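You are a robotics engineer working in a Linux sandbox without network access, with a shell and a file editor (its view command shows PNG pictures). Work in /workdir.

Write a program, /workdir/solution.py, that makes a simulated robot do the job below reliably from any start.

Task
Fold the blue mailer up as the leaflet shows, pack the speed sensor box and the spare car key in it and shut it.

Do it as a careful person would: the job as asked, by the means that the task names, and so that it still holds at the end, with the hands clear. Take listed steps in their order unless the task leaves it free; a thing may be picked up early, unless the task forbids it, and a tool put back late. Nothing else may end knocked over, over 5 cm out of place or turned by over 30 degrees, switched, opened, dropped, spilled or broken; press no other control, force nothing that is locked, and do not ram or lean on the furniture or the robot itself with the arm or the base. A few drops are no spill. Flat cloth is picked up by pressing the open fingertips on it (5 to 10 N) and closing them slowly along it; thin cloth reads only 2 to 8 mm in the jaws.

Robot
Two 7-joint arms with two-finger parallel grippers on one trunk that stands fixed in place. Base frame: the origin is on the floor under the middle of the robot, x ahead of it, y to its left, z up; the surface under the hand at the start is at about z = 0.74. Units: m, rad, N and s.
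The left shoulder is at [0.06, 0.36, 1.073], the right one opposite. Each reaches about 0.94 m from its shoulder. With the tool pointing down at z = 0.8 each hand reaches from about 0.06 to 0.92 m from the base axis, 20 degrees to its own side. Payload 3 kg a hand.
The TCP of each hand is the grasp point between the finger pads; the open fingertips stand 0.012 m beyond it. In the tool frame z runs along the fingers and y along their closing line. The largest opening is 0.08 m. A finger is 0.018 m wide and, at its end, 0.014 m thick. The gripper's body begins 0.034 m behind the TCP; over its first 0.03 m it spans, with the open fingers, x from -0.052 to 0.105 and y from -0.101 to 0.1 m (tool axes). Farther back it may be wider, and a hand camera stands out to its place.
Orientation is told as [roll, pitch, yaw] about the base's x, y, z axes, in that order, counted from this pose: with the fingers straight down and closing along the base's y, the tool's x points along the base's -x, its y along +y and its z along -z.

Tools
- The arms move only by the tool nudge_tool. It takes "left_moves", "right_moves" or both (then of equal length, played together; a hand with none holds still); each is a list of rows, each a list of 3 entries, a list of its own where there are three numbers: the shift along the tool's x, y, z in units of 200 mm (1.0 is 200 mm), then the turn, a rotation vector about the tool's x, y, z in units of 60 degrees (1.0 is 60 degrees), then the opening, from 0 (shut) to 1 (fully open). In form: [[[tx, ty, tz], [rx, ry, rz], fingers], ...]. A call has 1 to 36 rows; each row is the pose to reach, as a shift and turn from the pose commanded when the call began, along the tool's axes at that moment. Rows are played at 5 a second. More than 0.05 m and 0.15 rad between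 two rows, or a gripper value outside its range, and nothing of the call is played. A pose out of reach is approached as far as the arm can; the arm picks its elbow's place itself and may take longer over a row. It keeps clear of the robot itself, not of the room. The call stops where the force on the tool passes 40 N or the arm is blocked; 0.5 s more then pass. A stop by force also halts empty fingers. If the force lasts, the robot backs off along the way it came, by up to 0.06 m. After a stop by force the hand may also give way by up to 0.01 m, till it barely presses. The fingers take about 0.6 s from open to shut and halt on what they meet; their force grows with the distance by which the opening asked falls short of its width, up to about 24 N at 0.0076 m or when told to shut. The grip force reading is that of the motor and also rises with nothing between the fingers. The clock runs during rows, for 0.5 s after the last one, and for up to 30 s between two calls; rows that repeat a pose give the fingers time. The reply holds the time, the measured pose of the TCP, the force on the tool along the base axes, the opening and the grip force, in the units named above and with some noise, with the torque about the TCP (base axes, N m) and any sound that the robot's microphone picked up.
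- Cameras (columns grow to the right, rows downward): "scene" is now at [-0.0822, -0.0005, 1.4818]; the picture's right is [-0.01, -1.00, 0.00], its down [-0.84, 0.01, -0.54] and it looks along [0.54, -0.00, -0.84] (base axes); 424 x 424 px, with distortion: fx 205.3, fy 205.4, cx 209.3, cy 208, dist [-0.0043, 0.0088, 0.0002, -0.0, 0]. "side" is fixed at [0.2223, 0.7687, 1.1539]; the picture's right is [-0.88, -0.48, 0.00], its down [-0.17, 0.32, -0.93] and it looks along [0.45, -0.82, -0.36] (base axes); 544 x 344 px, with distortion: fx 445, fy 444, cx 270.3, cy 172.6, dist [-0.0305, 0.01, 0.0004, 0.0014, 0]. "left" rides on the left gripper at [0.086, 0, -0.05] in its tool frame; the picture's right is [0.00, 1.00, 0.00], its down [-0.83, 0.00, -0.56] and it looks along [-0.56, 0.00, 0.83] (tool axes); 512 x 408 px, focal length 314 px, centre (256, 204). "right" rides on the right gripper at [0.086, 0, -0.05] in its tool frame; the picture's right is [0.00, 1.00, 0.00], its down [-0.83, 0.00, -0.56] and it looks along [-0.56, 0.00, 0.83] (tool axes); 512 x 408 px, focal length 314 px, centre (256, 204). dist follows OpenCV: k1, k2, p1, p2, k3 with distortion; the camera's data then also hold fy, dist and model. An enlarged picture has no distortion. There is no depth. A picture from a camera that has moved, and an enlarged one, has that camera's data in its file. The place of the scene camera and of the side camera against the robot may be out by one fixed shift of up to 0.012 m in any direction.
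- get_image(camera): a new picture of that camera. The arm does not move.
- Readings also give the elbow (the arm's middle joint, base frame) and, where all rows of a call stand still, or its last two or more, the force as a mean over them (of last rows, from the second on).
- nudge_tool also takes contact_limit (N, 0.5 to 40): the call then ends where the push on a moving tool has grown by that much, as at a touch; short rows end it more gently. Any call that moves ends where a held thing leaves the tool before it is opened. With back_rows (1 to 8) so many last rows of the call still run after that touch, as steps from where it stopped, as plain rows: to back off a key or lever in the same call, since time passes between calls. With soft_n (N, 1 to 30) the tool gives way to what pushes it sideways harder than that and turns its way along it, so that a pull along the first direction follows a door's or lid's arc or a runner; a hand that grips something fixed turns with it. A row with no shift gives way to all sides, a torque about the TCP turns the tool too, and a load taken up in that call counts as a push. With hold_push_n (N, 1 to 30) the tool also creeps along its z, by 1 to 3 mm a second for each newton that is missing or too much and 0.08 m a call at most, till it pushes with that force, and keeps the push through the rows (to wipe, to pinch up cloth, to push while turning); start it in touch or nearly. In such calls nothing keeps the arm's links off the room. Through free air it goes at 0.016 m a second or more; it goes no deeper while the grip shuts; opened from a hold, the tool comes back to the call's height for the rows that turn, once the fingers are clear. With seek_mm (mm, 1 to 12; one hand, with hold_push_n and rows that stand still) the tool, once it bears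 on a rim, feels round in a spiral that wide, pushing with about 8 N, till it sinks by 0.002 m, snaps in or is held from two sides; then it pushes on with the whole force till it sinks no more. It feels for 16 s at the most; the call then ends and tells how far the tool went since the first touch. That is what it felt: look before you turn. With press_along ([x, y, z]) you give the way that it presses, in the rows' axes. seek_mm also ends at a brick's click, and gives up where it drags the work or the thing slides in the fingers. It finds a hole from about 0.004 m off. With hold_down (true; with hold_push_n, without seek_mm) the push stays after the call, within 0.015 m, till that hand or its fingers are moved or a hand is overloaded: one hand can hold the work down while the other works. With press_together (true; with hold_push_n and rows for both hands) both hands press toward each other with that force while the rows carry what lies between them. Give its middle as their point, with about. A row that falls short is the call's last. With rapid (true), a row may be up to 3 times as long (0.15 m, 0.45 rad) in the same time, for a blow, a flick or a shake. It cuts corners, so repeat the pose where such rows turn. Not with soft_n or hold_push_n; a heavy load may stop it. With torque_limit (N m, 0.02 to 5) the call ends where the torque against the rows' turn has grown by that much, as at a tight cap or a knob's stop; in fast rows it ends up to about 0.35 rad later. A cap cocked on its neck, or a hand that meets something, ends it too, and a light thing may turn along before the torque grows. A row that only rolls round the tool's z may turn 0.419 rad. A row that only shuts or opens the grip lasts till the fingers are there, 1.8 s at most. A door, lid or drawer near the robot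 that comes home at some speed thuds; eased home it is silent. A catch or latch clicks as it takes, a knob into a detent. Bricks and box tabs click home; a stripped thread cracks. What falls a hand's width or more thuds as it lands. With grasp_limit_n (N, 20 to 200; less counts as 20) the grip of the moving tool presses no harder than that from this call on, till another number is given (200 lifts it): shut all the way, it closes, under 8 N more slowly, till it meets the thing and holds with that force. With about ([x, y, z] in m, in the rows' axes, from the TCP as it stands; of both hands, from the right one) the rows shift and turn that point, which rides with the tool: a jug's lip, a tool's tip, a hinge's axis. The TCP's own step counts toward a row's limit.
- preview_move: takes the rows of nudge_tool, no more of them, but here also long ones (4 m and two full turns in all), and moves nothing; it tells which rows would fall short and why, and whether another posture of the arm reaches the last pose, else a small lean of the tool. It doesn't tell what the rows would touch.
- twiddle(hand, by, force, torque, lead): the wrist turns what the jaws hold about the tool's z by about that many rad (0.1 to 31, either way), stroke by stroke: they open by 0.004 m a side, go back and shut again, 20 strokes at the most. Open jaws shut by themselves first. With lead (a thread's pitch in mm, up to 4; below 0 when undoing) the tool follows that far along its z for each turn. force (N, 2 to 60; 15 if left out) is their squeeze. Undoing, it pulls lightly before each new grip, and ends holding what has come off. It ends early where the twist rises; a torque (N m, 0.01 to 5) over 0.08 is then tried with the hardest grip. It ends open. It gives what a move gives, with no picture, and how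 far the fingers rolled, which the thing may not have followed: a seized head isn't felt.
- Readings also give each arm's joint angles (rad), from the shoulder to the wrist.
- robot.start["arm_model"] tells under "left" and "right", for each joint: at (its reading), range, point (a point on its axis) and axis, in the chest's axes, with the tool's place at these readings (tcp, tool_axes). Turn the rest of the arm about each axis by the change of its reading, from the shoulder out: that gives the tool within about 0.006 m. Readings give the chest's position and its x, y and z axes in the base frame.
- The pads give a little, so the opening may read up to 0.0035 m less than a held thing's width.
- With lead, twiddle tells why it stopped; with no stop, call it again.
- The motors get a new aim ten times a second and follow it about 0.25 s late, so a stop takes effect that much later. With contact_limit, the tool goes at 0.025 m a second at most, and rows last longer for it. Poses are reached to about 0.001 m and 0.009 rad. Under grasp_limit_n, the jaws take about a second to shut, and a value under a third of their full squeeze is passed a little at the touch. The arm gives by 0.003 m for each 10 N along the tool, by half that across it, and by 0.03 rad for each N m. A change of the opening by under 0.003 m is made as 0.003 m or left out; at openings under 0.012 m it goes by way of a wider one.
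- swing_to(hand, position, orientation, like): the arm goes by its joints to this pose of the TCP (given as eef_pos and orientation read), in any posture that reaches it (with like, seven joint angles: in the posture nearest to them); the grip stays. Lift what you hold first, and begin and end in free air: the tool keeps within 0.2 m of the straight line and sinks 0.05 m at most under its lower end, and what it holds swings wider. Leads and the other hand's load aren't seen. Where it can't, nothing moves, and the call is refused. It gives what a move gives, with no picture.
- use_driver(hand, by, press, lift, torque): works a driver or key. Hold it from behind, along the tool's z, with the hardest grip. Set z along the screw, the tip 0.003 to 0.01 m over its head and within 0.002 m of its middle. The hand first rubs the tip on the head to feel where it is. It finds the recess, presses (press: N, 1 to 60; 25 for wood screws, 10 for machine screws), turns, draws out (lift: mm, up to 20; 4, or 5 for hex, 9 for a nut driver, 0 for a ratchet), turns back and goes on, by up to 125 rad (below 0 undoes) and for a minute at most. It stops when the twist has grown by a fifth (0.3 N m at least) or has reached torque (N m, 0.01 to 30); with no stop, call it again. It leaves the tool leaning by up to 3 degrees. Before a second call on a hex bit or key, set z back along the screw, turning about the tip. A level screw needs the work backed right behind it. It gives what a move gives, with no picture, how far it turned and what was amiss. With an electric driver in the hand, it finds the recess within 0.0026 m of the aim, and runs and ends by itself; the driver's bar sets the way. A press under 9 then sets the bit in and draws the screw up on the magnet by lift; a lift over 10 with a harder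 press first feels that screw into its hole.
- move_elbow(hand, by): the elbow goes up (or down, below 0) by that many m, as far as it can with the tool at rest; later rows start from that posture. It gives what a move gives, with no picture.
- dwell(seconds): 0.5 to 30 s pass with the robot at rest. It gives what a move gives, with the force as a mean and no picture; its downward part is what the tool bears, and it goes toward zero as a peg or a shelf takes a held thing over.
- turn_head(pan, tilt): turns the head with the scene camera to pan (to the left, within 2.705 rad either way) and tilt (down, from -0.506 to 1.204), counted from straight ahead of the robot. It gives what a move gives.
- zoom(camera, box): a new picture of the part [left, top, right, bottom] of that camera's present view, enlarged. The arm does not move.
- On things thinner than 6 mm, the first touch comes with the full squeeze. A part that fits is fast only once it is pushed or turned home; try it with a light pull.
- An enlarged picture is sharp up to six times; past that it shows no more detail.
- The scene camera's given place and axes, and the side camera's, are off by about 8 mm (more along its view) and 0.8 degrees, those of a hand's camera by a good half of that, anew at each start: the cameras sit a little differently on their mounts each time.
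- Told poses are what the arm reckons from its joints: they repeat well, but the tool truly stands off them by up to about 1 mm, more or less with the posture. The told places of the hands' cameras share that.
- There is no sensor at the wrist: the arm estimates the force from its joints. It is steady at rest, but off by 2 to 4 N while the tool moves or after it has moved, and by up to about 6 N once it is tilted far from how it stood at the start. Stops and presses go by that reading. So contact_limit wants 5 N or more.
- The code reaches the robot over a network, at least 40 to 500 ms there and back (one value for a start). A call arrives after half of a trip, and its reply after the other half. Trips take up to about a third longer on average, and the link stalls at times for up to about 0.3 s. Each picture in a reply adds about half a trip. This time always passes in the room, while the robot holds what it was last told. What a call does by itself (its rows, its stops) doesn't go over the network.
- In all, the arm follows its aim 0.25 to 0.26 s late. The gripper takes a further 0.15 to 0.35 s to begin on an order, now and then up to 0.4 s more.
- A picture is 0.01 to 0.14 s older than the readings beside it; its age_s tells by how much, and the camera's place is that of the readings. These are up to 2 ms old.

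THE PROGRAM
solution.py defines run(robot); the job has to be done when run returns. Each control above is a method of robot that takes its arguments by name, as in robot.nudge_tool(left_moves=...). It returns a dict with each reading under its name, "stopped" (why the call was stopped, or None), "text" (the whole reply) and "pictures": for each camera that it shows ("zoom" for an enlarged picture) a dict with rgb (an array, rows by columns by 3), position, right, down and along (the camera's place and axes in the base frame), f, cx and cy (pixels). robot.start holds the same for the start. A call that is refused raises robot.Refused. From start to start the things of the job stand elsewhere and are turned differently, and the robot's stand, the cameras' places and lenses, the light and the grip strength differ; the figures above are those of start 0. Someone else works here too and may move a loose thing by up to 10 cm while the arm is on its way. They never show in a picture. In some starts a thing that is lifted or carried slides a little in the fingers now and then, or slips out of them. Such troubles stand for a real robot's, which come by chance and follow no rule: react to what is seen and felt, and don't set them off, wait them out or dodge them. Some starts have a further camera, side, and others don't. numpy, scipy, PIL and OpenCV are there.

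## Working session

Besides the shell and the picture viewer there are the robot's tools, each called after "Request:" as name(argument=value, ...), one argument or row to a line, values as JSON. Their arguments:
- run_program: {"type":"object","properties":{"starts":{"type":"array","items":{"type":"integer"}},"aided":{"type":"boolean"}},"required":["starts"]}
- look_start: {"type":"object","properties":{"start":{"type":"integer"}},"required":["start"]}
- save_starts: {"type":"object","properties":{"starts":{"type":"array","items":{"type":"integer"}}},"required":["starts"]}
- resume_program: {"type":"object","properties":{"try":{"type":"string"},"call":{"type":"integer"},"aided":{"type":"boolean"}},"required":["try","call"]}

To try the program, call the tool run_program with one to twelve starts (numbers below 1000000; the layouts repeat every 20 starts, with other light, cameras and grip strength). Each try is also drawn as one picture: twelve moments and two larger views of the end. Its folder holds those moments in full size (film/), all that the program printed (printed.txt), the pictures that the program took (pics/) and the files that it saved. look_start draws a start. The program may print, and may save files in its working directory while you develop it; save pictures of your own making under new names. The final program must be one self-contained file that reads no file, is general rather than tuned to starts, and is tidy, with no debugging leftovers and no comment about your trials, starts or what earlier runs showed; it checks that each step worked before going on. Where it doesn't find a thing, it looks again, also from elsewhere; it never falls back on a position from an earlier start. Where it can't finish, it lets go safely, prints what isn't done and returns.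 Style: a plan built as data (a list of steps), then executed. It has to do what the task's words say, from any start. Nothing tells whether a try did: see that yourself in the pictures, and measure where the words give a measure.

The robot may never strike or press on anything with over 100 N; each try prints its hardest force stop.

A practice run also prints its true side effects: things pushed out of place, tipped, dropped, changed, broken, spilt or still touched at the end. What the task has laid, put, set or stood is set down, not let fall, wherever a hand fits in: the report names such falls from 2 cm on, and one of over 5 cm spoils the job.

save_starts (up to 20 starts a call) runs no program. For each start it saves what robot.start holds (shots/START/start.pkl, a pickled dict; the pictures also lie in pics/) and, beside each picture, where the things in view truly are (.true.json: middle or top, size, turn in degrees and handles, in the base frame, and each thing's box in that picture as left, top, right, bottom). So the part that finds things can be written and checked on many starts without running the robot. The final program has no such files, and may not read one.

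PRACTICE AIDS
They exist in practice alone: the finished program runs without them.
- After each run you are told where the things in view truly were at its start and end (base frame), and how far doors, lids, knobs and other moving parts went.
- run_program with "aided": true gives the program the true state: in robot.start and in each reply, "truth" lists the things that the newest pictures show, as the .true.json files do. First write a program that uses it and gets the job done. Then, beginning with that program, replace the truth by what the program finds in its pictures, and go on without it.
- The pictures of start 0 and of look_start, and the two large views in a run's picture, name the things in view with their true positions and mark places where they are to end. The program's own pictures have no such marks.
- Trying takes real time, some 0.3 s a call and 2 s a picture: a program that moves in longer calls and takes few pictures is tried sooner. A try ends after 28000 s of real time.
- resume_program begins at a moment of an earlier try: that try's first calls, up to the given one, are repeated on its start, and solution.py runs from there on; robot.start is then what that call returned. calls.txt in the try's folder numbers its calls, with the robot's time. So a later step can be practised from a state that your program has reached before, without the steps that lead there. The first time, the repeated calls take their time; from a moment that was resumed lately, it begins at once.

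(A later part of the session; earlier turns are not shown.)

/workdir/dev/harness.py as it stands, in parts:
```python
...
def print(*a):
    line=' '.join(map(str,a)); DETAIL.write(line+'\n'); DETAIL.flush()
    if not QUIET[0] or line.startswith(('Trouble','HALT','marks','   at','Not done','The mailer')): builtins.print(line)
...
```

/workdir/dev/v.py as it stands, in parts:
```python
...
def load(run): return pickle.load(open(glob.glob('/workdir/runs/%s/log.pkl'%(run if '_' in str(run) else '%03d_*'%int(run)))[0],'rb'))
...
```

View /workdir/pics/m.png

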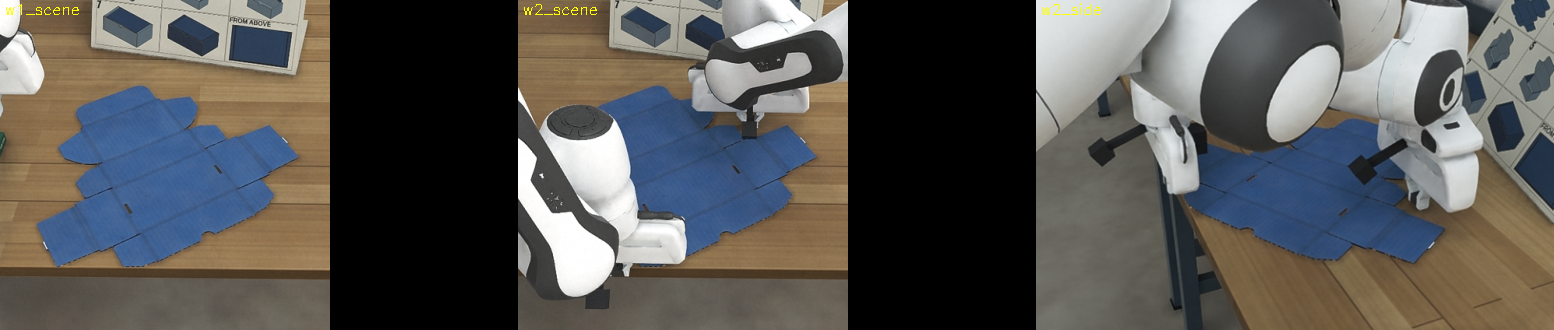

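```bash
cd /workdir && python3 - <<'E'
import pickle,glob,numpy as np
np.set_printoptions(precision=1,suppress=True,linewidth=200)
for f in sorted(glob.glob('/workdir/runs/07[379]*/log.pkl')):
    L=pickle.load(open(f,'rb')); Q=[e for e in L if e[0]=='q']; o=[]
    for st in range(20):
        q=[e for e in Q if e[2]==st]
        if q:
            m=[max((e[3+h][0] for e in q),key=abs) for h in(0,1)]
            if max(map(abs,m))>1.3: o.append('%d:%.1f/%.1f'%(st,*m))
    print(f[14:25],*o)
    if '079_start13' in f:
        for e in Q:
            if 2<e[1]<20 or 35<e[1]<53 and e[1]%4==0: print('   ',e[1],np.array(e[4]))
E
grep -h -A1 "== 13" runs/07[379]*/detail.txt | grep speed | cut -c1-60; sed -n '/== 12/,/== 13/p' runs/079_start10/detail.txt | cut -c1-120
```

```text
073_start11 4:-0.3/1.4 5:2.9/-0.3
073_start3/ 4:-0.3/1.4 5:2.8/-0.3
073_start4/ 1:-1.3/-0.9 5:1.7/-0.4
073_start9/ 0:-2.6/-0.8 1:-1.5/-0.8 5:1.6/0.3
077_start10 1:-1.4/-0.8 5:1.6/0.3 16:-1.5/-0.1
077_start12 1:-1.3/-0.9 5:1.5/0.3
077_start6/ 4:-0.3/1.4 5:2.8/-0.3
077_start7/ 2:-0.3/-1.3 4:-0.4/1.4 5:2.8/-0.3
077_start8/ 1:-1.4/-0.9 5:1.5/-0.5
079_start10 1:-1.4/-0.8 5:-1.4/0.3
079_start13 0:-0.8/-2.6 1:-0.6/-2.6 2:-0.3/-1.9
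    3 [-0.5 -0.7 -0.1  2.8 -0.1  1.  -0.5]
    4 [-0.5 -0.7 -0.1  2.8 -0.1  1.  -0.5]
    8 [-0.5 -0.7 -0.1  2.8 -0.1  1.  -0.5]
    10 [-0.5 -0.7 -0.1  2.8 -0.1  1.  -0.5]
    12 [-0.5 -0.7 -0.1  2.8 -0.1  1.  -0.5]
    13 [ 0.2  0.6  0.8  1.5 -0.4  1.2  1.3]
    15 [-0.2  0.7  1.1  1.5 -0.6  1.3 -0.8]
    17 [-2.6  1.2  2.2  2.7 -0.9  1.5  0.2]
    44 [-1.7  0.6  1.7  2.5 -0.8  1.   0.6]
    48 [-1.7  0.6  1.7  2.5 -0.8  1.   0.6]
    52 [-0.3 -0.1  0.3  2.5  0.1  0.7 -0. ]
079_start15 5:1.6/-0.4
079_start17 4:-0.3/1.4 5:-1.6/-0.3
079_start18 4:-0.3/1.4 5:2.8/-0.3
    | speed [ 9. -2. 13.] yaw -27 tilt 0 | spare [-103. -440
    | speed [11.  0. 13.] yaw -24 tilt 0 | spare [ -95. -443
    | speed [11. -1. 13.] yaw -24 tilt 0 | spare [ -55. -443
    | speed [ 8. -1. 13.] yaw -26 tilt 0 | spare [ -55. -443
    | speed [12. -1. 13.] yaw -24 tilt 0 | spare [ -40. -444
    | speed [10.  1. 13.] yaw -25 tilt 0 | spare [ -55. -438
    | speed [ 8. -2. 13.] yaw -29 tilt 0 | spare [ -48. -442
    | speed [10.  2. 13.] yaw -24 tilt 0 | spare [ -46. -441
    | speed [10.  0. 13.] yaw -25 tilt 0 | spare [ -90. -444
    | speed [10. -4. 13.] yaw -23 tilt 0 | spare [ -86. -442
== 12 fold_side t483 n199  | 603 0 0 | j1 -0.2 -0.3
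   fit mis 0.000 err [ 1.8  0.2 -0.2] 
   item speed err [2.6 2.9 0.3]
   item speed err [3.2 1.  0.1]
   pick 0.000
   slippage 0.0
   slippage 0.0
   fit mis 0.000 err [ 2.4 -0.1 -0.2] 
   item speed err [ 0.1 -7.6  0.1]
== 13 pack_sensor t528 n228  | 603 -1 0 | j1 -0.2 -0.3
```

```bash
cd /workdir && wc src/*.py && cat src/core.py
```

```text
  229  1191  9386 src/core.py
   97   608  4135 src/model.py
  738  4225 37109 src/steps.py
  266  1739 13906 src/vision.py
 1330  7763 64536 total
import re
from collections import namedtuple
from contextlib import suppress
from functools import lru_cache

import cv2
import numpy as np
from scipy import sparse
from scipy.spatial.transform import Rotation
from scipy.stats import theilslopes

# Lengths are in mm and angles in degrees; heights count from the table top.
TABLE = np.array([0.0, 0.0, 740.0])
TIP = np.array([0.0, 0.0, 12.5])          # fingertips, in the tool frame
DOWN = np.diag([-1.0, 1.0, -1.0])         # tool axes with the fingers straight down
X, Y, Z = np.eye(3)
HAND = {1: "left", -1: "right"}
SQUEEZE = 20                              # N; a harder grip crushes the sensor's carton
STIFFNESS = 3.0                           # N per mm along the tool


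class Trouble(Exception):
    """A step did not go as planned."""


class OutOfReach(Trouble):
    """A hand fell short of its pose."""


def vec(*values):
    return np.array(values, float)


def turn(axis, degrees):
    return Rotation.from_rotvec(np.radians(degrees) * np.asarray(axis, float)).as_matrix()


def sin(degrees):
    return np.sin(np.radians(degrees))


def cos(degrees):
    return np.cos(np.radians(degrees))


def wrap(degrees, period=360.0):
    return (degrees + period / 2) % period - period / 2


def span(first, last, step):
    return np.linspace(first, last, int(np.ceil(abs(last - first) / step)) + 1)


# ---------------------------------------------------------------- hand poses
# A pose is [x, y, z, lean x, lean y, yaw, opening]: the point between the
# fingertips, the way the wrist leans, the turn about the tool and the jaw gap.

def axes(p):
    return turn((-p[4], p[3], 0), 1) @ turn(Z, p[5]) @ DOWN


def pose(x, y, z, lean=(0, 0), yaw=0, gap=0, point=(0, 0, 0)):
    """The pose that puts a point of the hand (tool axes, from the tips) at x, y, z."""
    p = vec(x, y, z, *lean, yaw, gap)
    p[:3] -= axes(p) @ vec(*point)
    return p


def pose_of(tips, frame, near_yaw, gap):
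    up = -frame[:, 2]
    lean = up[:2] / max(np.hypot(*up[:2]), 1e-9) * np.degrees(np.arccos(np.clip(up[2], -1, 1)))
    level = turn((lean[1], -lean[0], 0), 1) @ frame @ DOWN
    yaw = near_yaw + wrap(np.degrees(np.arctan2(level[1, 0], level[0, 0])) - near_yaw)
    return vec(*tips, *lean, yaw, gap)


def swung(p, axis, degrees, pivot):
    """A pose turned about an axis through pivot."""
    spin = turn(axis, degrees)
    return pose_of(vec(*pivot) + spin @ (p[:3] - pivot), spin @ axes(p), p[5], p[6])


def shifted(p, x=0, y=0, z=0, back=0, gap=None):
    q = p + vec(x, y, z, 0, 0, 0, 0)
    q[:3] -= back * axes(p)[:, 2]
    q[6] = p[6] if gap is None else gap
    return q


def in_reach(side, p):
    """Whether a hand that points down gets to a place on the table."""
    return np.linalg.norm(p[:2] - (60, side * 360)) < 785


def placed(site, p, side=1):
    """A pose given in the frame at site (x, y, heading), mirrored for side -1."""
    p = p * vec(1, side, 1, 1, side, side, 1)
    spin = turn(Z, site[2])[:2, :2]
    return vec(*(site[:2] + spin @ p[:2]), p[2], *(spin @ p[3:5]), p[5] + site[2], p[6])


def legs_at(site, side, legs):
    """Poses placed at site, with the speeds between them left as they are."""
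    return [leg if np.isscalar(leg) else placed(site, leg, side) for leg in legs]


class Rig:
    """Both arms, driven through poses; hands are named by their side, 1 or -1."""

    def __init__(self, robot):
        self.robot = robot
        self.reading = robot.start
        self.clicks = 0
        self.table = {side: TABLE.copy() for side in HAND}      # as each arm reckons it
        self.aim = {side: self.measured(side, 0) for side in HAND}

    def tool(self, side):
        """Measured axes and TCP of a hand."""
        name = HAND[side]
        spin = Rotation.from_euler("xyz", self.reading[name + "_orientation"]).as_matrix()
        return spin @ DOWN, 1000 * vec(*self.reading[name + "_eef_pos"]) - self.table[side]

    def measured(self, side, near_yaw):
        frame, tcp = self.tool(side)
        return pose_of(tcp + frame @ TIP, frame, near_yaw, self.gap(side))

    def gap(self, side):
        return 1000 * self.reading[HAND[side] + "_opening"]

    def squeeze(self, side):
        return self.reading[HAND[side] + "_finger_force"]

    def limbs(self):
        """Capsules (end, end, radius) that cover both arms."""
        for side, name in HAND.items():
            frame, tcp = self.tool(side)
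            jaw = self.gap(side) / 2 + 7
            roll = turn(Z, side * np.degrees(self.reading[name + "_joint angles"][6]))
            wrist = roll @ (88, 0, -207)
            for first, last, radius in (((0, jaw, 0), (0, jaw, -30), 22), ((0, -jaw, 0), (0, -jaw, -30), 22),
                                        ((0, -80, -65), (0, 80, -65), 48), ((86, 0, -55), (-25, 0, -110), 42),
                                        ((0, 0, -130), (0, 0, -250), 68), (wrist - 75 * roll[:, 1], wrist + 75 * roll[:, 1], 70)):
                yield tcp + frame @ first, tcp + frame @ last, radius
            yield tcp + frame @ wrist, 1000 * vec(*self.reading[name + "_elbow"]) - TABLE, 105

    def settle(self, side):
        """Takes the measured pose of a hand as its aim, as the robot does after a stop."""
        self.aim[side][:6] = self.measured(side, self.aim[side][5])[:6]

    def level(self, side):
        """Counts the heights of a hand from where it now rests on the table."""
        height = self.measured(side, 0)[2]
        if abs(height) > 2.6:
            raise Trouble("the fingers are not on the table")
        self.table[side][2] += height
        self.aim[side] = shifted(self.aim[side], z=-height)

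    def home(self, side, elbow_out=0.35):
        """Gives a free hand its aim anew as an absolute pose, with the elbow up and turned out by that many rad."""
        p = self.aim[side]
        self.reading = self.robot.swing_to(
            hand=HAND[side], position=((shifted(p, back=TIP[2])[:3] + self.table[side]) / 1000).tolist(),
            orientation=Rotation.from_matrix(axes(p) @ DOWN).as_euler("xyz").tolist(),
            like=[-elbow_out, -0.15, elbow_out, 2.5, 0.0, 0.8, 0.0])

    def rows(self, side, poses, speed):
        rows, last = [], self.aim[side]
        for p in poses:
            shift = np.linalg.norm(shifted(p, back=TIP[2])[:3] - shifted(last, back=TIP[2])[:3])
            swing = np.linalg.norm(p[3:5] - last[3:5]) + abs(p[5] - last[5])
            count = max(1, int(np.ceil(max(shift / (speed / 5), swing / 8.2) - 1e-6)))
            rows += [last + (p - last) * (i + 1) / count for i in range(count)]
            last = p
        return rows

    def play(self, paths, carrying=False, **limits):
        """Plays rows for one or both hands. Only a hand that is carrying minds what leaves its fingers."""
        length = max(map(len, paths.values()))
        paths = {side: rows + rows[-1:] * (length - len(rows)) for side, rows in paths.items()}
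        while length := len(next(iter(paths.values()))):
            count = min(length, 36)
            while any(abs(rows[count - 1][3:6] - self.aim[side][3:6]).sum() > 170 for side, rows in paths.items()):
                count -= 1
            moves = {HAND[side] + "_moves": [self.row(side, p) for p in rows[:count]] for side, rows in paths.items()}
            self.reading = self.robot.nudge_tool(**moves, **limits, grasp_limit_n=SQUEEZE)
            self.clicks += "heard: click" in self.reading["text"]
            stop = self.reading["stopped"] or next(
                (line for line in self.reading["text"].splitlines() if "out of reach" in line), None)
            if stop:
                count = min(count, int((re.findall(r"row (\d+)", stop) or [count])[0]))
            for side, rows in paths.items():
                self.aim[side] = rows[count - 1].copy()
                if stop:
                    self.settle(side)
            if not stop:
                paths = {side: rows[count:] for side, rows in paths.items()}
            elif "left the tool" in stop and not carrying:
                paths = {side: [self.aim[side] + (rows[count - 1] - self.aim[side]) * share for share in (1 / 3, 2 / 3, 1)]
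                         + rows[count:] for side, rows in paths.items()}
            else:
                raise (OutOfReach if "out of reach" in stop else Trouble)(stop)

    def row(self, side, p):
        start, frame = shifted(self.aim[side], back=TIP[2])[:3], axes(self.aim[side])
        return [((shifted(p, back=TIP[2])[:3] - start) @ frame / 200).tolist(),
                (Rotation.from_matrix(frame.T @ axes(p)).as_rotvec(degrees=True) / 60).tolist(),
                float(np.clip(p[6] / 80, 0, 1))]

    def move(self, side, *legs, **options):
        """Moves through legs: poses, each with the last speed (mm/s) named before it."""
        self.play({side: self.route(side, legs)}, **options)

    def move_both(self, legs):
        self.play({side: self.route(side, own) for side, own in legs.items()})

    def route(self, side, legs):
        rows, start, speed = [], self.aim[side], 220
        for leg in legs:
            if np.isscalar(leg):
                speed = leg
            else:
                rows += self.rows(side, [leg], speed)
                self.aim[side] = leg
        self.aim[side] = start
        return rows

    def wait(self, seconds):
        self.reading = self.robot.dwell(seconds=seconds)
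```

```bash
cd /workdir && cat src/steps.py | head -520
```

```text
# ---------------------------------------------------------------- the work
# What is carried: by which hand, the height of its grip and the hand's picture of it when it was gripped.
Load = namedtuple("Load", "side item height picture")


class Job:
    """The steps of the job and what is known of the mailer.

    Poses are written for the left hand working on the left side while the right one
    helps; side -1 mirrors them."""

    def __init__(self, robot):
        self.robot = robot
        self.rig = Rig(robot)
        self.errors = {name: np.zeros(6) for name in ("scene", *HAND.values())}
        self.scene = None                 # a whole view of the scene camera
        self.backdrop = None              # a view of the table and its blue parts that aren't the mailer
        self.edge = None                  # x of the table's front edge
        self.site = None                  # x, y and heading of the mailer
        self.folds = {}                   # angles of the creases that have been worked
        self.locked = set()               # creases that can't move any more
        self.anchor = None                # the site as the helping hand holds it
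        self.held = None                  # the wall that it holds, and the working side
        self.load = None

    # -- looking

    def scene_view(self, x, y, z, radius):
        """An enlarged view of the scene camera round a point."""
        point, size = vec(x, y, z), len(self.scene.blue)
        half = np.clip(radius * self.scene.picture["f"] / np.linalg.norm(point - self.scene.eye), size / 12 + 1, size / 2)
        corner = np.clip(self.scene.project(point) - half, 0, size - 2 * half)
        box = [int(value) for value in (*corner, *(corner.astype(int) + int(2 * half)))]
        picture = self.robot.zoom(camera="scene", box=box)["pictures"]["zoom"]
        view = View(picture, self.errors["scene"], self.rig.limbs())
        if self.backdrop:
            view.leave_out(*self.backdrop)
        return view

    def hand_picture(self, side):
        return self.robot.get_image(camera=HAND[side])["pictures"][HAND[side]]

    def hand_view(self, side, fingers=False):
        """The view of a hand's camera, with or without the part that shows its fingers."""
        picture = self.hand_picture(side)
        return View(picture, self.errors[HAND[side]], rows=None if fingers else int(picture["cy"] + 0.24 * picture["f"]))

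    def view_from(self, side, x, y, yaw):
        """Takes a hand's camera to where it has that point of the table in the middle of its view."""
        self.rig.move(side, pose(*spot(vec(x, y, yaw), (-110, 0)), 300, yaw=yaw, gap=80))
        return self.hand_view(side)

    def locate(self, folds, headings):
        """Searches the whole table for the mailer."""
        view = self.scene_view(600, 0, 0, 480)
        site = fit_mailer(view, search_mailer(view, folds, headings), folds, {})[0]
        return site, view

    def mailer_view(self):
        flat = self.folds.get("back", 0) < 60
        return self.scene_view(*spot(self.site, (50 if flat else 20, 0)), 40 if flat else 70, 255 if flat else 235)

    def look(self, doubtful=()):
        """Measures the site and the folds; those named may have any angle."""
        loose = {name: () for name in self.folds if name not in self.locked}
        loose.update({name: span(-20, 120, 5) for name in doubtful})
        for again in (False, True):
            if again:
                self.site = self.locate(self.folds, self.site[2] + span(-48, 48, 6))[0]
            view = self.mailer_view()
            site, folds = fit_mailer(view, self.site, self.folds, loose)
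            if mismatch(view, draw_mailer(view, site, folds)) < 0.02:
                self.site, self.folds = site, folds
                return
        raise Trouble("the mailer does not look as it should")

    def confirm(self):
        """A last look, with the hands near, whether the mailer still stands where it was seen."""
        view = self.mailer_view()
        if mismatch(view, draw_mailer(view, self.site, self.folds)) > 0.02:
            raise Trouble("the mailer has moved")

    def amiss(self, folds):
        """Looks, and names the folds that are out of their ranges."""
        self.look(folds)
        return [f"the {name} stands at {self.folds[name]:.0f} degrees"
                for name, (least, most) in folds.items() if not least <= self.folds[name] <= most]

    def check(self, folds):
        if folds and (faults := self.amiss(folds)):
            raise Trouble(", ".join(faults))

    def look_inside(self, side):
        """A view into the box from above."""
        self.work(side, pose(-30, 260, 260, yaw=-45, gap=80))
        view = self.view_from(side, *self.site[:2], -side * 90)
        self.work(side, pose(-30, 260, 260, yaw=-45, gap=80))
        self.rest(side)
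        return view

    def packed(self, item, site):
        """The corners of an item in the mailer's frame if it lies in the box, else None."""
        if site is None or (abs(within(self.site, site)) > (50, 80)).any():
            return None
        length, width = item.size[:2]
        return np.array([within(self.site, spot(site, corner)) for corner in rect(-length / 2, length / 2, -width / 2, width / 2)])

    def find(self, item):
        """The site of an item; it is searched with the scene camera, then in the box and on the table with those of the hands."""
        def views(first):
            for side in (first, -first):
                yield self.scene_view(self.edge + 200, side * 250, 0, 330)
            if self.locked:
                yield self.look_inside(first)
            for side in (first, -first):
                view = self.view_from(side, self.edge + 200, side * 300, 0)
                self.rest(side)
                yield view

        for view in views(1 if item is SENSOR else -1):
            if (site := find_item(view, item, self.edge)) is not None:
                return site
        raise Trouble(f"the {item.name} is not to be seen")

    def survey(self):
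        """Finds the blank and the table's edge, and learns from the blank how the cameras sit."""
        def aside(side):
            return [pose(330, side * 540, 280, gap=80)]

        self.errors = {name: np.zeros(6) for name in self.errors}
        self.rig.move_both({side: aside(side) for side in HAND})
        for side in HAND:
            self.rig.home(side, elbow_out=0)
        self.robot.turn_head(pan=0.0, tilt=0.85)
        self.scene = View(self.robot.get_image(camera="scene")["pictures"]["scene"])
        self.site, table = self.locate({}, range(0, 360, 6))
        middle = spot(self.site, CENTROID)
        views = {name: [] for name in self.errors}
        views["scene"].append(self.scene_view(*middle, 0, 280))
        for side, name in HAND.items():
            views[name] += [self.view_from(side, *middle, side * yaw) for yaw in (10, -100)]
            self.rig.move(side, *aside(side))
        views["scene"].append(self.scene_view(*middle, 0, 280))
        sites = {name: search_mailer(own[0], {}, self.site[2] + span(-3, 3, 1)) for name, own in views.items()}
        self.site, self.errors = calibrate(views, sites)
        for view in (self.scene, table):
            view.correct(self.errors["scene"])
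        self.edge = find_edge(table)
        self.backdrop = table, other_blue(table, self.site)

    # -- moving about the mailer

    def work(self, side, *legs, carrying=False):
        self.rig.move(side, *legs_at(self.site, side, legs), carrying=carrying)

    def help(self, side, *legs, carrying=False):
        self.rig.move(-side, *legs_at(self.anchor if self.held else self.site, side, legs), carrying=carrying)

    def both(self, side, work, help):
        self.rig.move_both({side: legs_at(self.site, side, work),
                            -side: legs_at(self.anchor if self.held else self.site, side, help)})

    def rest(self, *sides):
        """Takes free hands to their places beside the mailer, out of the scene camera's way."""
        self.rig.move_both({side: [pose(self.edge + 100, side * 360, 210, gap=40)] for side in sides})
        for side in sides:
            self.rig.home(side)

    def lean_on(self, side, p, force):
        """The helping hand comes down on the card at pose p and holds it to the table."""
        self.help(side, shifted(p, z=25), 60, shifted(p, z=5), 4, shifted(p, z=-force / STIFFNESS))

    def lift_off(self, hand, height):
        p = self.rig.aim[hand]
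        self.rig.move(hand, 40, shifted(p, z=12), 220, shifted(p, z=height))

    def hold_front(self, side):
        """The helping hand takes the front wall and stands it upright."""
        if self.held == ("front", side):
            return
        self.let_go()
        grip = on_front_wall(self.folds["front"], 40)
        self.help(side, pose(-40, -240, 190, yaw=45, gap=40), shifted(grip, z=60))
        self.confirm()
        self.help(side, 80, grip, shifted(grip, gap=0))
        self.grasped("front", side, 0.3, 6)
        self.stand_front(side)

    def upright(self):
        """The angle for the front wall; till it is locked, it leans out enough for the side walls to pass its ears."""
        return 90 if self.locked else 88

    def stand_front(self, side):
        self.folds["front"] = self.upright()
        upright = on_front_wall(self.upright(), 0)
        self.help(side, 40, shifted(upright, z=1), 7.5, shifted(upright, z=-3))

    def hold_side(self, side):
        """The helping hand takes the side wall on its own side; its body backs the lid."""
        if self.held == ("side", side):
            return
        self.let_go()
        self.help(side, shifted(SIDE_GRIP, y=-70, back=110), shifted(SIDE_GRIP, back=60))
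        self.confirm()
        self.help(side, 80, SIDE_GRIP, shifted(SIDE_GRIP, gap=0), 7.5, shifted(SIDE_GRIP, z=-2, gap=0))
        self.grasped("side", side, 2, 14)

    def grasped(self, wall, side, least, most):
        self.held, self.anchor = (wall, side), self.site.copy()
        if not least < self.rig.gap(-side) < most:
            raise Trouble(f"the {wall} wall is not between the fingers")

    def let_go(self):
        """The helping hand, if it holds a wall, leaves it."""
        if not self.held:
            return
        wall, side = self.held
        if wall == "front":
            free = on_front_wall(90 if self.locked else 85, 40)
            self.help(side, 20, shifted(free, gap=0), free, 220, shifted(free, z=70), pose(-60, -220, 190, yaw=45, gap=40))
        else:
            self.help(side, shifted(SIDE_GRIP, gap=0), SIDE_GRIP, 120, shifted(SIDE_GRIP, back=60), 220, pose(-60, -240, 190))
        self.held = None
        self.rest(-side)
        self.look()

    def draw_to(self, side, y):
        """The helping hand draws the mailer by its front wall to where both arms work well."""
        self.hold_front(side)
        lifted = shifted(on_front_wall(88 if self.locked else 83, 0), z=2)
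        goal = vec(np.clip(600, self.edge + 95, self.edge + 180), y, 0)
        self.help(side, 60, lifted)
        self.site = self.anchor = goal
        self.help(side, 80, lifted, carrying=True)
        self.stand_front(side)
        self.look()
        if apart(self.site, goal) > 20:
            raise Trouble("the mailer did not come along")

    def withdraw(self):
        """After trouble, both hands let go and leave the work; an item that is still held is put on the table."""
        holder = self.held and -self.held[1]
        self.held = None
        for side in sorted(HAND, key=lambda side: side == holder):
            p = self.rig.aim[side]
            if self.load and self.load.side == side and self.rig.gap(side) > 15:
                self.put_back()
                continue
            gap = self.rig.gap(side) + 12 * (p[6] < 35)
            clear = shifted(p, back=60, gap=gap)
            self.rig.move(side, shifted(p, gap=gap))
            for speed, q in ((60, clear), (150, pose(min(clear[0], 770), clear[1] + side * 60, 250, yaw=p[5] / 2, gap=gap))):
                with suppress(OutOfReach):
                    self.rig.move(side, speed, q)
            self.rest(side)
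        self.load = None

    # -- making room

    def pick(self, item, site, grip_at, width):
        """Takes an item just off the table, with the grip that grip_at gives for its site and the hand."""
        side = 1 if site[1] > self.site[1] else -1
        self.rest(side)
        for _ in range(5):
            self.rig.move(side, shifted(grip_at(site, side), z=130))
            seen = find_item(self.hand_view(side), item, self.edge)
            if seen is None:
                self.rest(side)
                site = self.find(item)
                continue
            moved, site = np.linalg.norm(seen[:2] - site[:2]) > 15, seen
            if not moved:
                grip = grip_at(site, side)
                self.rig.move(side, shifted(grip, z=30))
                view = self.hand_view(side, fingers=True)
                if mismatch(view, draw_block(view, site, item.size - vec(10, 10, 0))) < 0.12:
                    break
        else:
            raise Trouble(f"the {item.name} does not lie still")
        self.rig.move(side, 25, grip, contact_limit=10)
        self.rig.move(side, shifted(grip, gap=0))
        self.load = Load(side, item, grip[2], self.hand_picture(side))
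        self.rig.move(side, 40, shifted(grip, z=10, gap=0), carrying=True)
        if not width - 7 < self.rig.gap(side) < width + 3:
            raise Trouble(f"the {item.name} is not between the fingers")
        return side

    def carry(self, *legs):
        """Takes the item along beside the mailer; then it has to sit in the fingers as it did."""
        side, item, _, before = self.load
        self.work(side, 150, *legs, carrying=True)
        if slippage(before, self.hand_picture(side)) > 2.5 or self.rig.squeeze(side) < SQUEEZE / 3:
            raise Trouble(f"the {item.name} slides in the fingers")

    def set_down(self, down, *way):
        """Lowers the item till it touches the table and lets go of it."""
        side = self.load.side
        self.rig.move(side, 150, *way, shifted(down, z=12), carrying=True)
        with suppress(Trouble):
            self.rig.move(side, 20, shifted(down, z=0.5), contact_limit=8)
        self.load, free = None, shifted(self.rig.aim[side], gap=80)
        self.rig.move(side, free, 120, shifted(free, z=40), 220, shifted(free, z=130))

    def put_back(self):
        """Sets the item down at the nearest place that is clear of the mailer."""
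        side, p = self.load.side, self.rig.aim[self.load.side]
        out = side * (p[1] - self.site[1])
        down = pose(p[0], p[1] + side * max(300 - out, 0), self.load.height, yaw=p[5])
        above = shifted(p, x=-10, z=max(110 - p[2], 0))
        self.set_down(down, *([60, above, 150, shifted(down, z=100)] if self.locked and out < 130 else []))
        self.rest(side)

    def put_aside(self, item):
        """Lays an item where neither the blank nor the hands will come."""
        def across(site, side):
            return pose(*site[:2], 4, yaw=wrap(site[2] + side * 30, 180) - side * 30, gap=70)

        side = self.pick(item, self.find(item), across, item.size[1])
        x, yaw = (210, 0) if item is SENSOR else (90, 90)
        down = pose(self.edge + x, side * 440, self.load.height, yaw=-side * yaw)
        self.set_down(down)
        seen = find_item(self.hand_view(side), item, self.edge)
        self.rest(side)
        if seen is None or np.linalg.norm(seen[:2] - down[:2]) > 50:
            raise Trouble(f"the {item.name} does not lie aside")

    def place_blank(self, slack=1):
        """Slides the blank till its front wall hangs over the table's edge and its lid points away."""
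        goal = vec(self.edge + 45, -10, 0)
        self.rest(*HAND)
        for _ in range(6):
            self.look()
            if (abs(vec(*(self.site - goal)[:2], wrap(self.site[2]))) < slack * vec(8, 15, 3)).all():
                return
            self.slide_toward(goal)
            self.rest(*HAND)
        raise Trouble("the blank does not come to the table's edge")

    def slide_toward(self, goal):
        """One stroke with the shut fingers of both hands in opposite inner corners of the blank."""
        def pin(site, side, slack, z=1.2):
            c, s = abs(cos(site[2])), abs(sin(site[2]))
            corner = vec(diagonal * (56 + 6 * c + 9 * s + slack), 135 + 6 * s + 9 * c + slack)
            return pose(*spot(site, side * np.sign(cos(site[2] - 23 * diagonal)) * corner), z)

        def hub(angle):
            return vec(min(self.edge + 160, 610) - CENTROID[0] * cos(angle), goal[1], angle)

        heading = wrap(self.site[2])
        start = vec(*self.site[:2], heading)
        strokes = []
        for diagonal in (1, -1):
            slant = wrap(heading - 23 * diagonal, 180)
            if abs(slant) <= 70 and all(in_reach(side, pin(start, side, 20)) for side in HAND):
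                strokes.append((abs(end := np.clip(0, heading - slant - 70, heading - slant + 70)), end, diagonal))
        if not strokes:
            self.pull_nearer()
            return
        _, end, diagonal = min(strokes)
        self.rig.move_both({side: [pin(start, side, 20, 60)] for side in HAND})
        self.look()
        if apart(self.site, start) > 10:
            return
        stations = [start, *map(hub, span(heading, end, 6))] + ([] if end else [goal])
        route = [site for first, last in zip(stations, stations[1:])
                 for site in np.linspace(first, last, int(apart(first, last) / 12) + 2)[1:]]
        self.rig.move_both({side: [100, pin(start, side, 20, 8), 10, pin(start, side, 20, 3), 4, pin(start, side, 20, -2)] for side in HAND})
        for side in HAND:
            self.rig.level(side)
        self.rig.move_both({side: [10, pin(start, side, 20), pin(start, side, 20), 30, pin(start, side, 2.5),
                                   220, *(pin(site, side, 2.5) for site in route), 5, pin(route[-1], side, 0),
                                   40, pin(route[-1], side, 8), 220, pin(route[-1], side, 8, 60)] for side in HAND})
        self.site = route[-1]

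    def pull_nearer(self):
        """Where the blank's corners are out of reach, a hand presses on its middle and drags it."""
        middle = spot(self.site, CENTROID)
        side = 1 if middle[1] > 0 else -1
        press = shifted(touching(vec(*middle, CARD), Z, lean=(-15, 0)), z=-10 / STIFFNESS)
        end = vec(max(self.edge + 80, middle[0] - 120), 0, *press[2:])
        self.rig.move(side, shifted(press, z=60), 60, shifted(press, z=8), 7.5, press, 40, end, shifted(end, z=15), 220, shifted(end, z=80))

    # -- folding

    def raise_back(self):
        """One hand rocks the blank on the table's edge; the other gets under the lid and lifts the back wall by it."""
        def fork(u, v, z, lean=68):
            return pose(u, v, z, lean=(0, lean), gap=80, point=(0, 40, 0))

        def under(angle, r=187):
            off = 11 + 3 * cos(angle)
            return fork(HALF_DEPTH + r * cos(angle) + off * sin(angle), 52 - min(angle, 90) / 18,
                        1.5 + r * sin(angle) - off * cos(angle), np.interp(angle, (25, 55), (68, 50)))

        self.place_blank(slack=1.3)
        overhang = 103 - (self.site[0] - self.edge)
        tip = pose(-103, -40, 10, lean=(-10, 0))
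        hold = touching(vec(-10, 0, CARD), Z, lean=(-25, 0), gap=80)
        self.both(1, [fork(238, 130, 90), fork(238, 100, 47)], [shifted(tip, z=30)])
        self.confirm()
        self.help(1, 60, tip, 15, shifted(tip, z=-7 - 0.31 * overhang))
        self.work(1, 80, fork(238, 52, 47), fork(238, 52, 50))
        self.help(1, 15, tip, 220, shifted(tip, z=50), shifted(hold, z=55))
        self.lean_on(1, hold, 18)
        self.work(1, 120, *map(under, span(22, 105, 8)), 160, *map(under, span(105, 38, 10)), 220, shifted(under(38), y=100))
        self.lift_off(-1, 50)
        self.rest(*HAND)

    def fold_front(self):
        """The front wall is taken from below and bent well past upright, so that it springs back to near there."""
        def under(angle, r=48):
            return pose(-HALF_DEPTH - r * cos(angle) - 3 * sin(angle), 55, 1.5 + r * sin(angle) - 3 * cos(angle),
                        lean=(-35, 0), gap=80, point=(-8, -47, -1))

        self.place_blank(slack=1.8)
        self.rig.home(1, elbow_out=0)
        hold = touching(vec(5, -40, CARD), Z, lean=(12, 0), gap=70)
        self.both(1, [pose(0, 220, 140, gap=80), pose(-70, 170, 100, lean=(-15, 0), gap=80)], [shifted(hold, z=40)])
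        self.confirm()
        self.lean_on(1, hold, 26)
        below = shifted(under(-12), z=-18)
        self.work(1, shifted(below, x=-35, z=68), 100, shifted(below, x=-25), below, 50, *map(under, span(-12, 139, 8)))
        self.rig.wait(5)
        self.work(1, 90, *map(under, span(139, 60, 10)), 220, shifted(under(60), x=-15, z=40), pose(-70, 180, 130, gap=80))
        self.lift_off(-1, 110)
        self.rest(*HAND)

    def fold_back(self):
        def over(angle, r=200):
            lean = np.interp(angle, (95, 135), (0, 32)), np.interp(angle, (45, 80), (30, 0))
            return behind({"back": angle}, "back", HALF_DEPTH + r, 40, lean=lean)

        self.rig.home(1, elbow_out=0.7)
        hold = touching(vec(0, -175, CARD), Z, lean=(0, -15), yaw=90, gap=70)
        self.help(1, shifted(hold, z=100))
        self.confirm()
        self.lean_on(1, hold, 25)
        angle = self.folds["back"]
        start = shifted(over(angle - 12), x=10)
        self.work(1, pose(start[0] - 60, 200, 260), shifted(start, y=15, z=75), start,
                  120, *map(over, span(angle, 140, 8)), over(137, 50), 20, *[over(a, 50) for a in span(145, 160, 5)])
        self.rig.wait(5)
        self.work(1, 40, over(130, 50), 160, over(130), *map(over, span(130, 70, 8)),
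                  220, shifted(over(70), z=55), pose(60, 200, 260))
        self.lift_off(-1, 100)
        self.rest(*HAND)

    def fold_ears(self, side):
        def front(angle):
            lean, yaw, u, v = blend((20, 0, 75.5, 118.7), (35, -20, 85.5, 114.7), (angle - 60) / 60)
            return behind({"front": 88, "left front ear": angle}, "left front ear", -u, v, lean=(0, lean), yaw=yaw)

        def back(angle):
            *lean, yaw, u = blend((15, 39, 65, 87.5), (18, 75, 104, 89.5), (angle - 20) / 90)
            wall = np.interp(angle, (-35, -5, 90, 150), (max(self.folds["back"], 66), 91, 88, 75))
            return behind({"back": wall, "left back ear": angle}, "left back ear", u,
                          np.interp(angle, (90, 140), (118.7, 106.7)), lean=lean, yaw=yaw, gap=80, finger=-1)

        self.hold_front(side)
        self.work(side, shifted(front(-20), y=40, z=70), shifted(front(-20), z=45), front(-20), 60, *map(front, span(-20, 160, 10)))
        self.rig.wait(5)
        self.work(side, 100, *map(front, span(160, 60, 15)), 220, shifted(front(60), y=40, z=40),
                  shifted(back(-35), y=50, z=20), 120, back(-35), 60, *map(back, span(-35, 160, 10)))
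        self.rig.wait(5)
        self.work(side, 100, *map(back, span(160, 60, 15)), 220, shifted(back(60), y=60, z=40))
        self.rest(side)

    def stand_back(self, side):
        """Pushes the back wall upright again, so that its ears stay under the side walls' tops."""
        def over(angle):
            return behind({"back": angle}, "back", HALF_DEPTH + 200, 40)

        self.hold_front(side)
        start = min(self.folds["back"] - 8, 70)
        self.work(side, pose(130, 200, 270), shifted(over(start), z=65), over(start), 80, *map(over, span(start, 92, 8)),
                  40, over(84), 220, shifted(over(84), x=10, z=50), pose(60, 200, 260))
        self.rest(side)

    def fold_side(self, side):
        outer, top, inner = (f"{HAND[side]} {part}" for part in ("outer", "top", "inner"))
        pinched_before = top in self.folds
        self.hold_front(side)
        self.rig.home(side, elbow_out=0.7)
        if self.folds.get(outer, 0) < 25:
            self.folds[outer] = 0
            self.raise_side(side)
        if self.folds[outer] < 80:
            self.roll_side(side)
        else:
            self.work(side, pose(-20, 220, 170, gap=30), pose(-4, 85, 90, gap=30), 60, pose(-4, 85, 23, gap=30))
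        folded = dict.fromkeys(("front", outer, top, inner, HAND[side] + " front ear", HAND[side] + " back ear"), 90)
        self.folds.update(folded, back=89)
        clicked = self.lock_side(side)
        self.rest(side)
        self.check({outer: (82, 98)})
        if not clicked and not pinched_before:
            raise Trouble("the tab did not click into its slot")
        self.folds.update(folded, back=89)
        self.locked.update(folded, ["back"] if self.locked else [])

    def raise_side(self, side):
        """The helper tips the mailer a little, so that a finger gets under the side wall and lifts it."""
        def under(angle):
            return behind({"left outer": angle}, "left inner", -20, 200, lean=(0, 50), gap=80, finger=1)

        low = pose(-20, 200, 25, lean=(0, 50), gap=80, point=(0, 40, 0))
        level = on_front_wall(self.upright(), 0)
        self.work(side, pose(20, 260, 130, lean=(0, 40), gap=80))
        self.both(side, [shifted(low, y=45, z=50), shifted(low, y=40)], [40, level, swung(level, X, 8, (0, -130, 0))])
        self.work(side, 100, low)
        self.help(side, 40, shifted(level, z=1), 7.5, shifted(level, z=-3))
        self.work(side, 100, *map(under, span(16, 90, 8)), 150, *map(under, span(90, 40, 12)), shifted(under(40), y=100))

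    def roll_side(self, side):
        """Rolls the side wall up, over the ears and down inside."""
        def chain(t):
            return {"left outer": min(t, 91), "left top": np.clip(t - 91, 0, 90), "left inner": np.clip(t - 181, 0, 89)}

        def roll(t):
```

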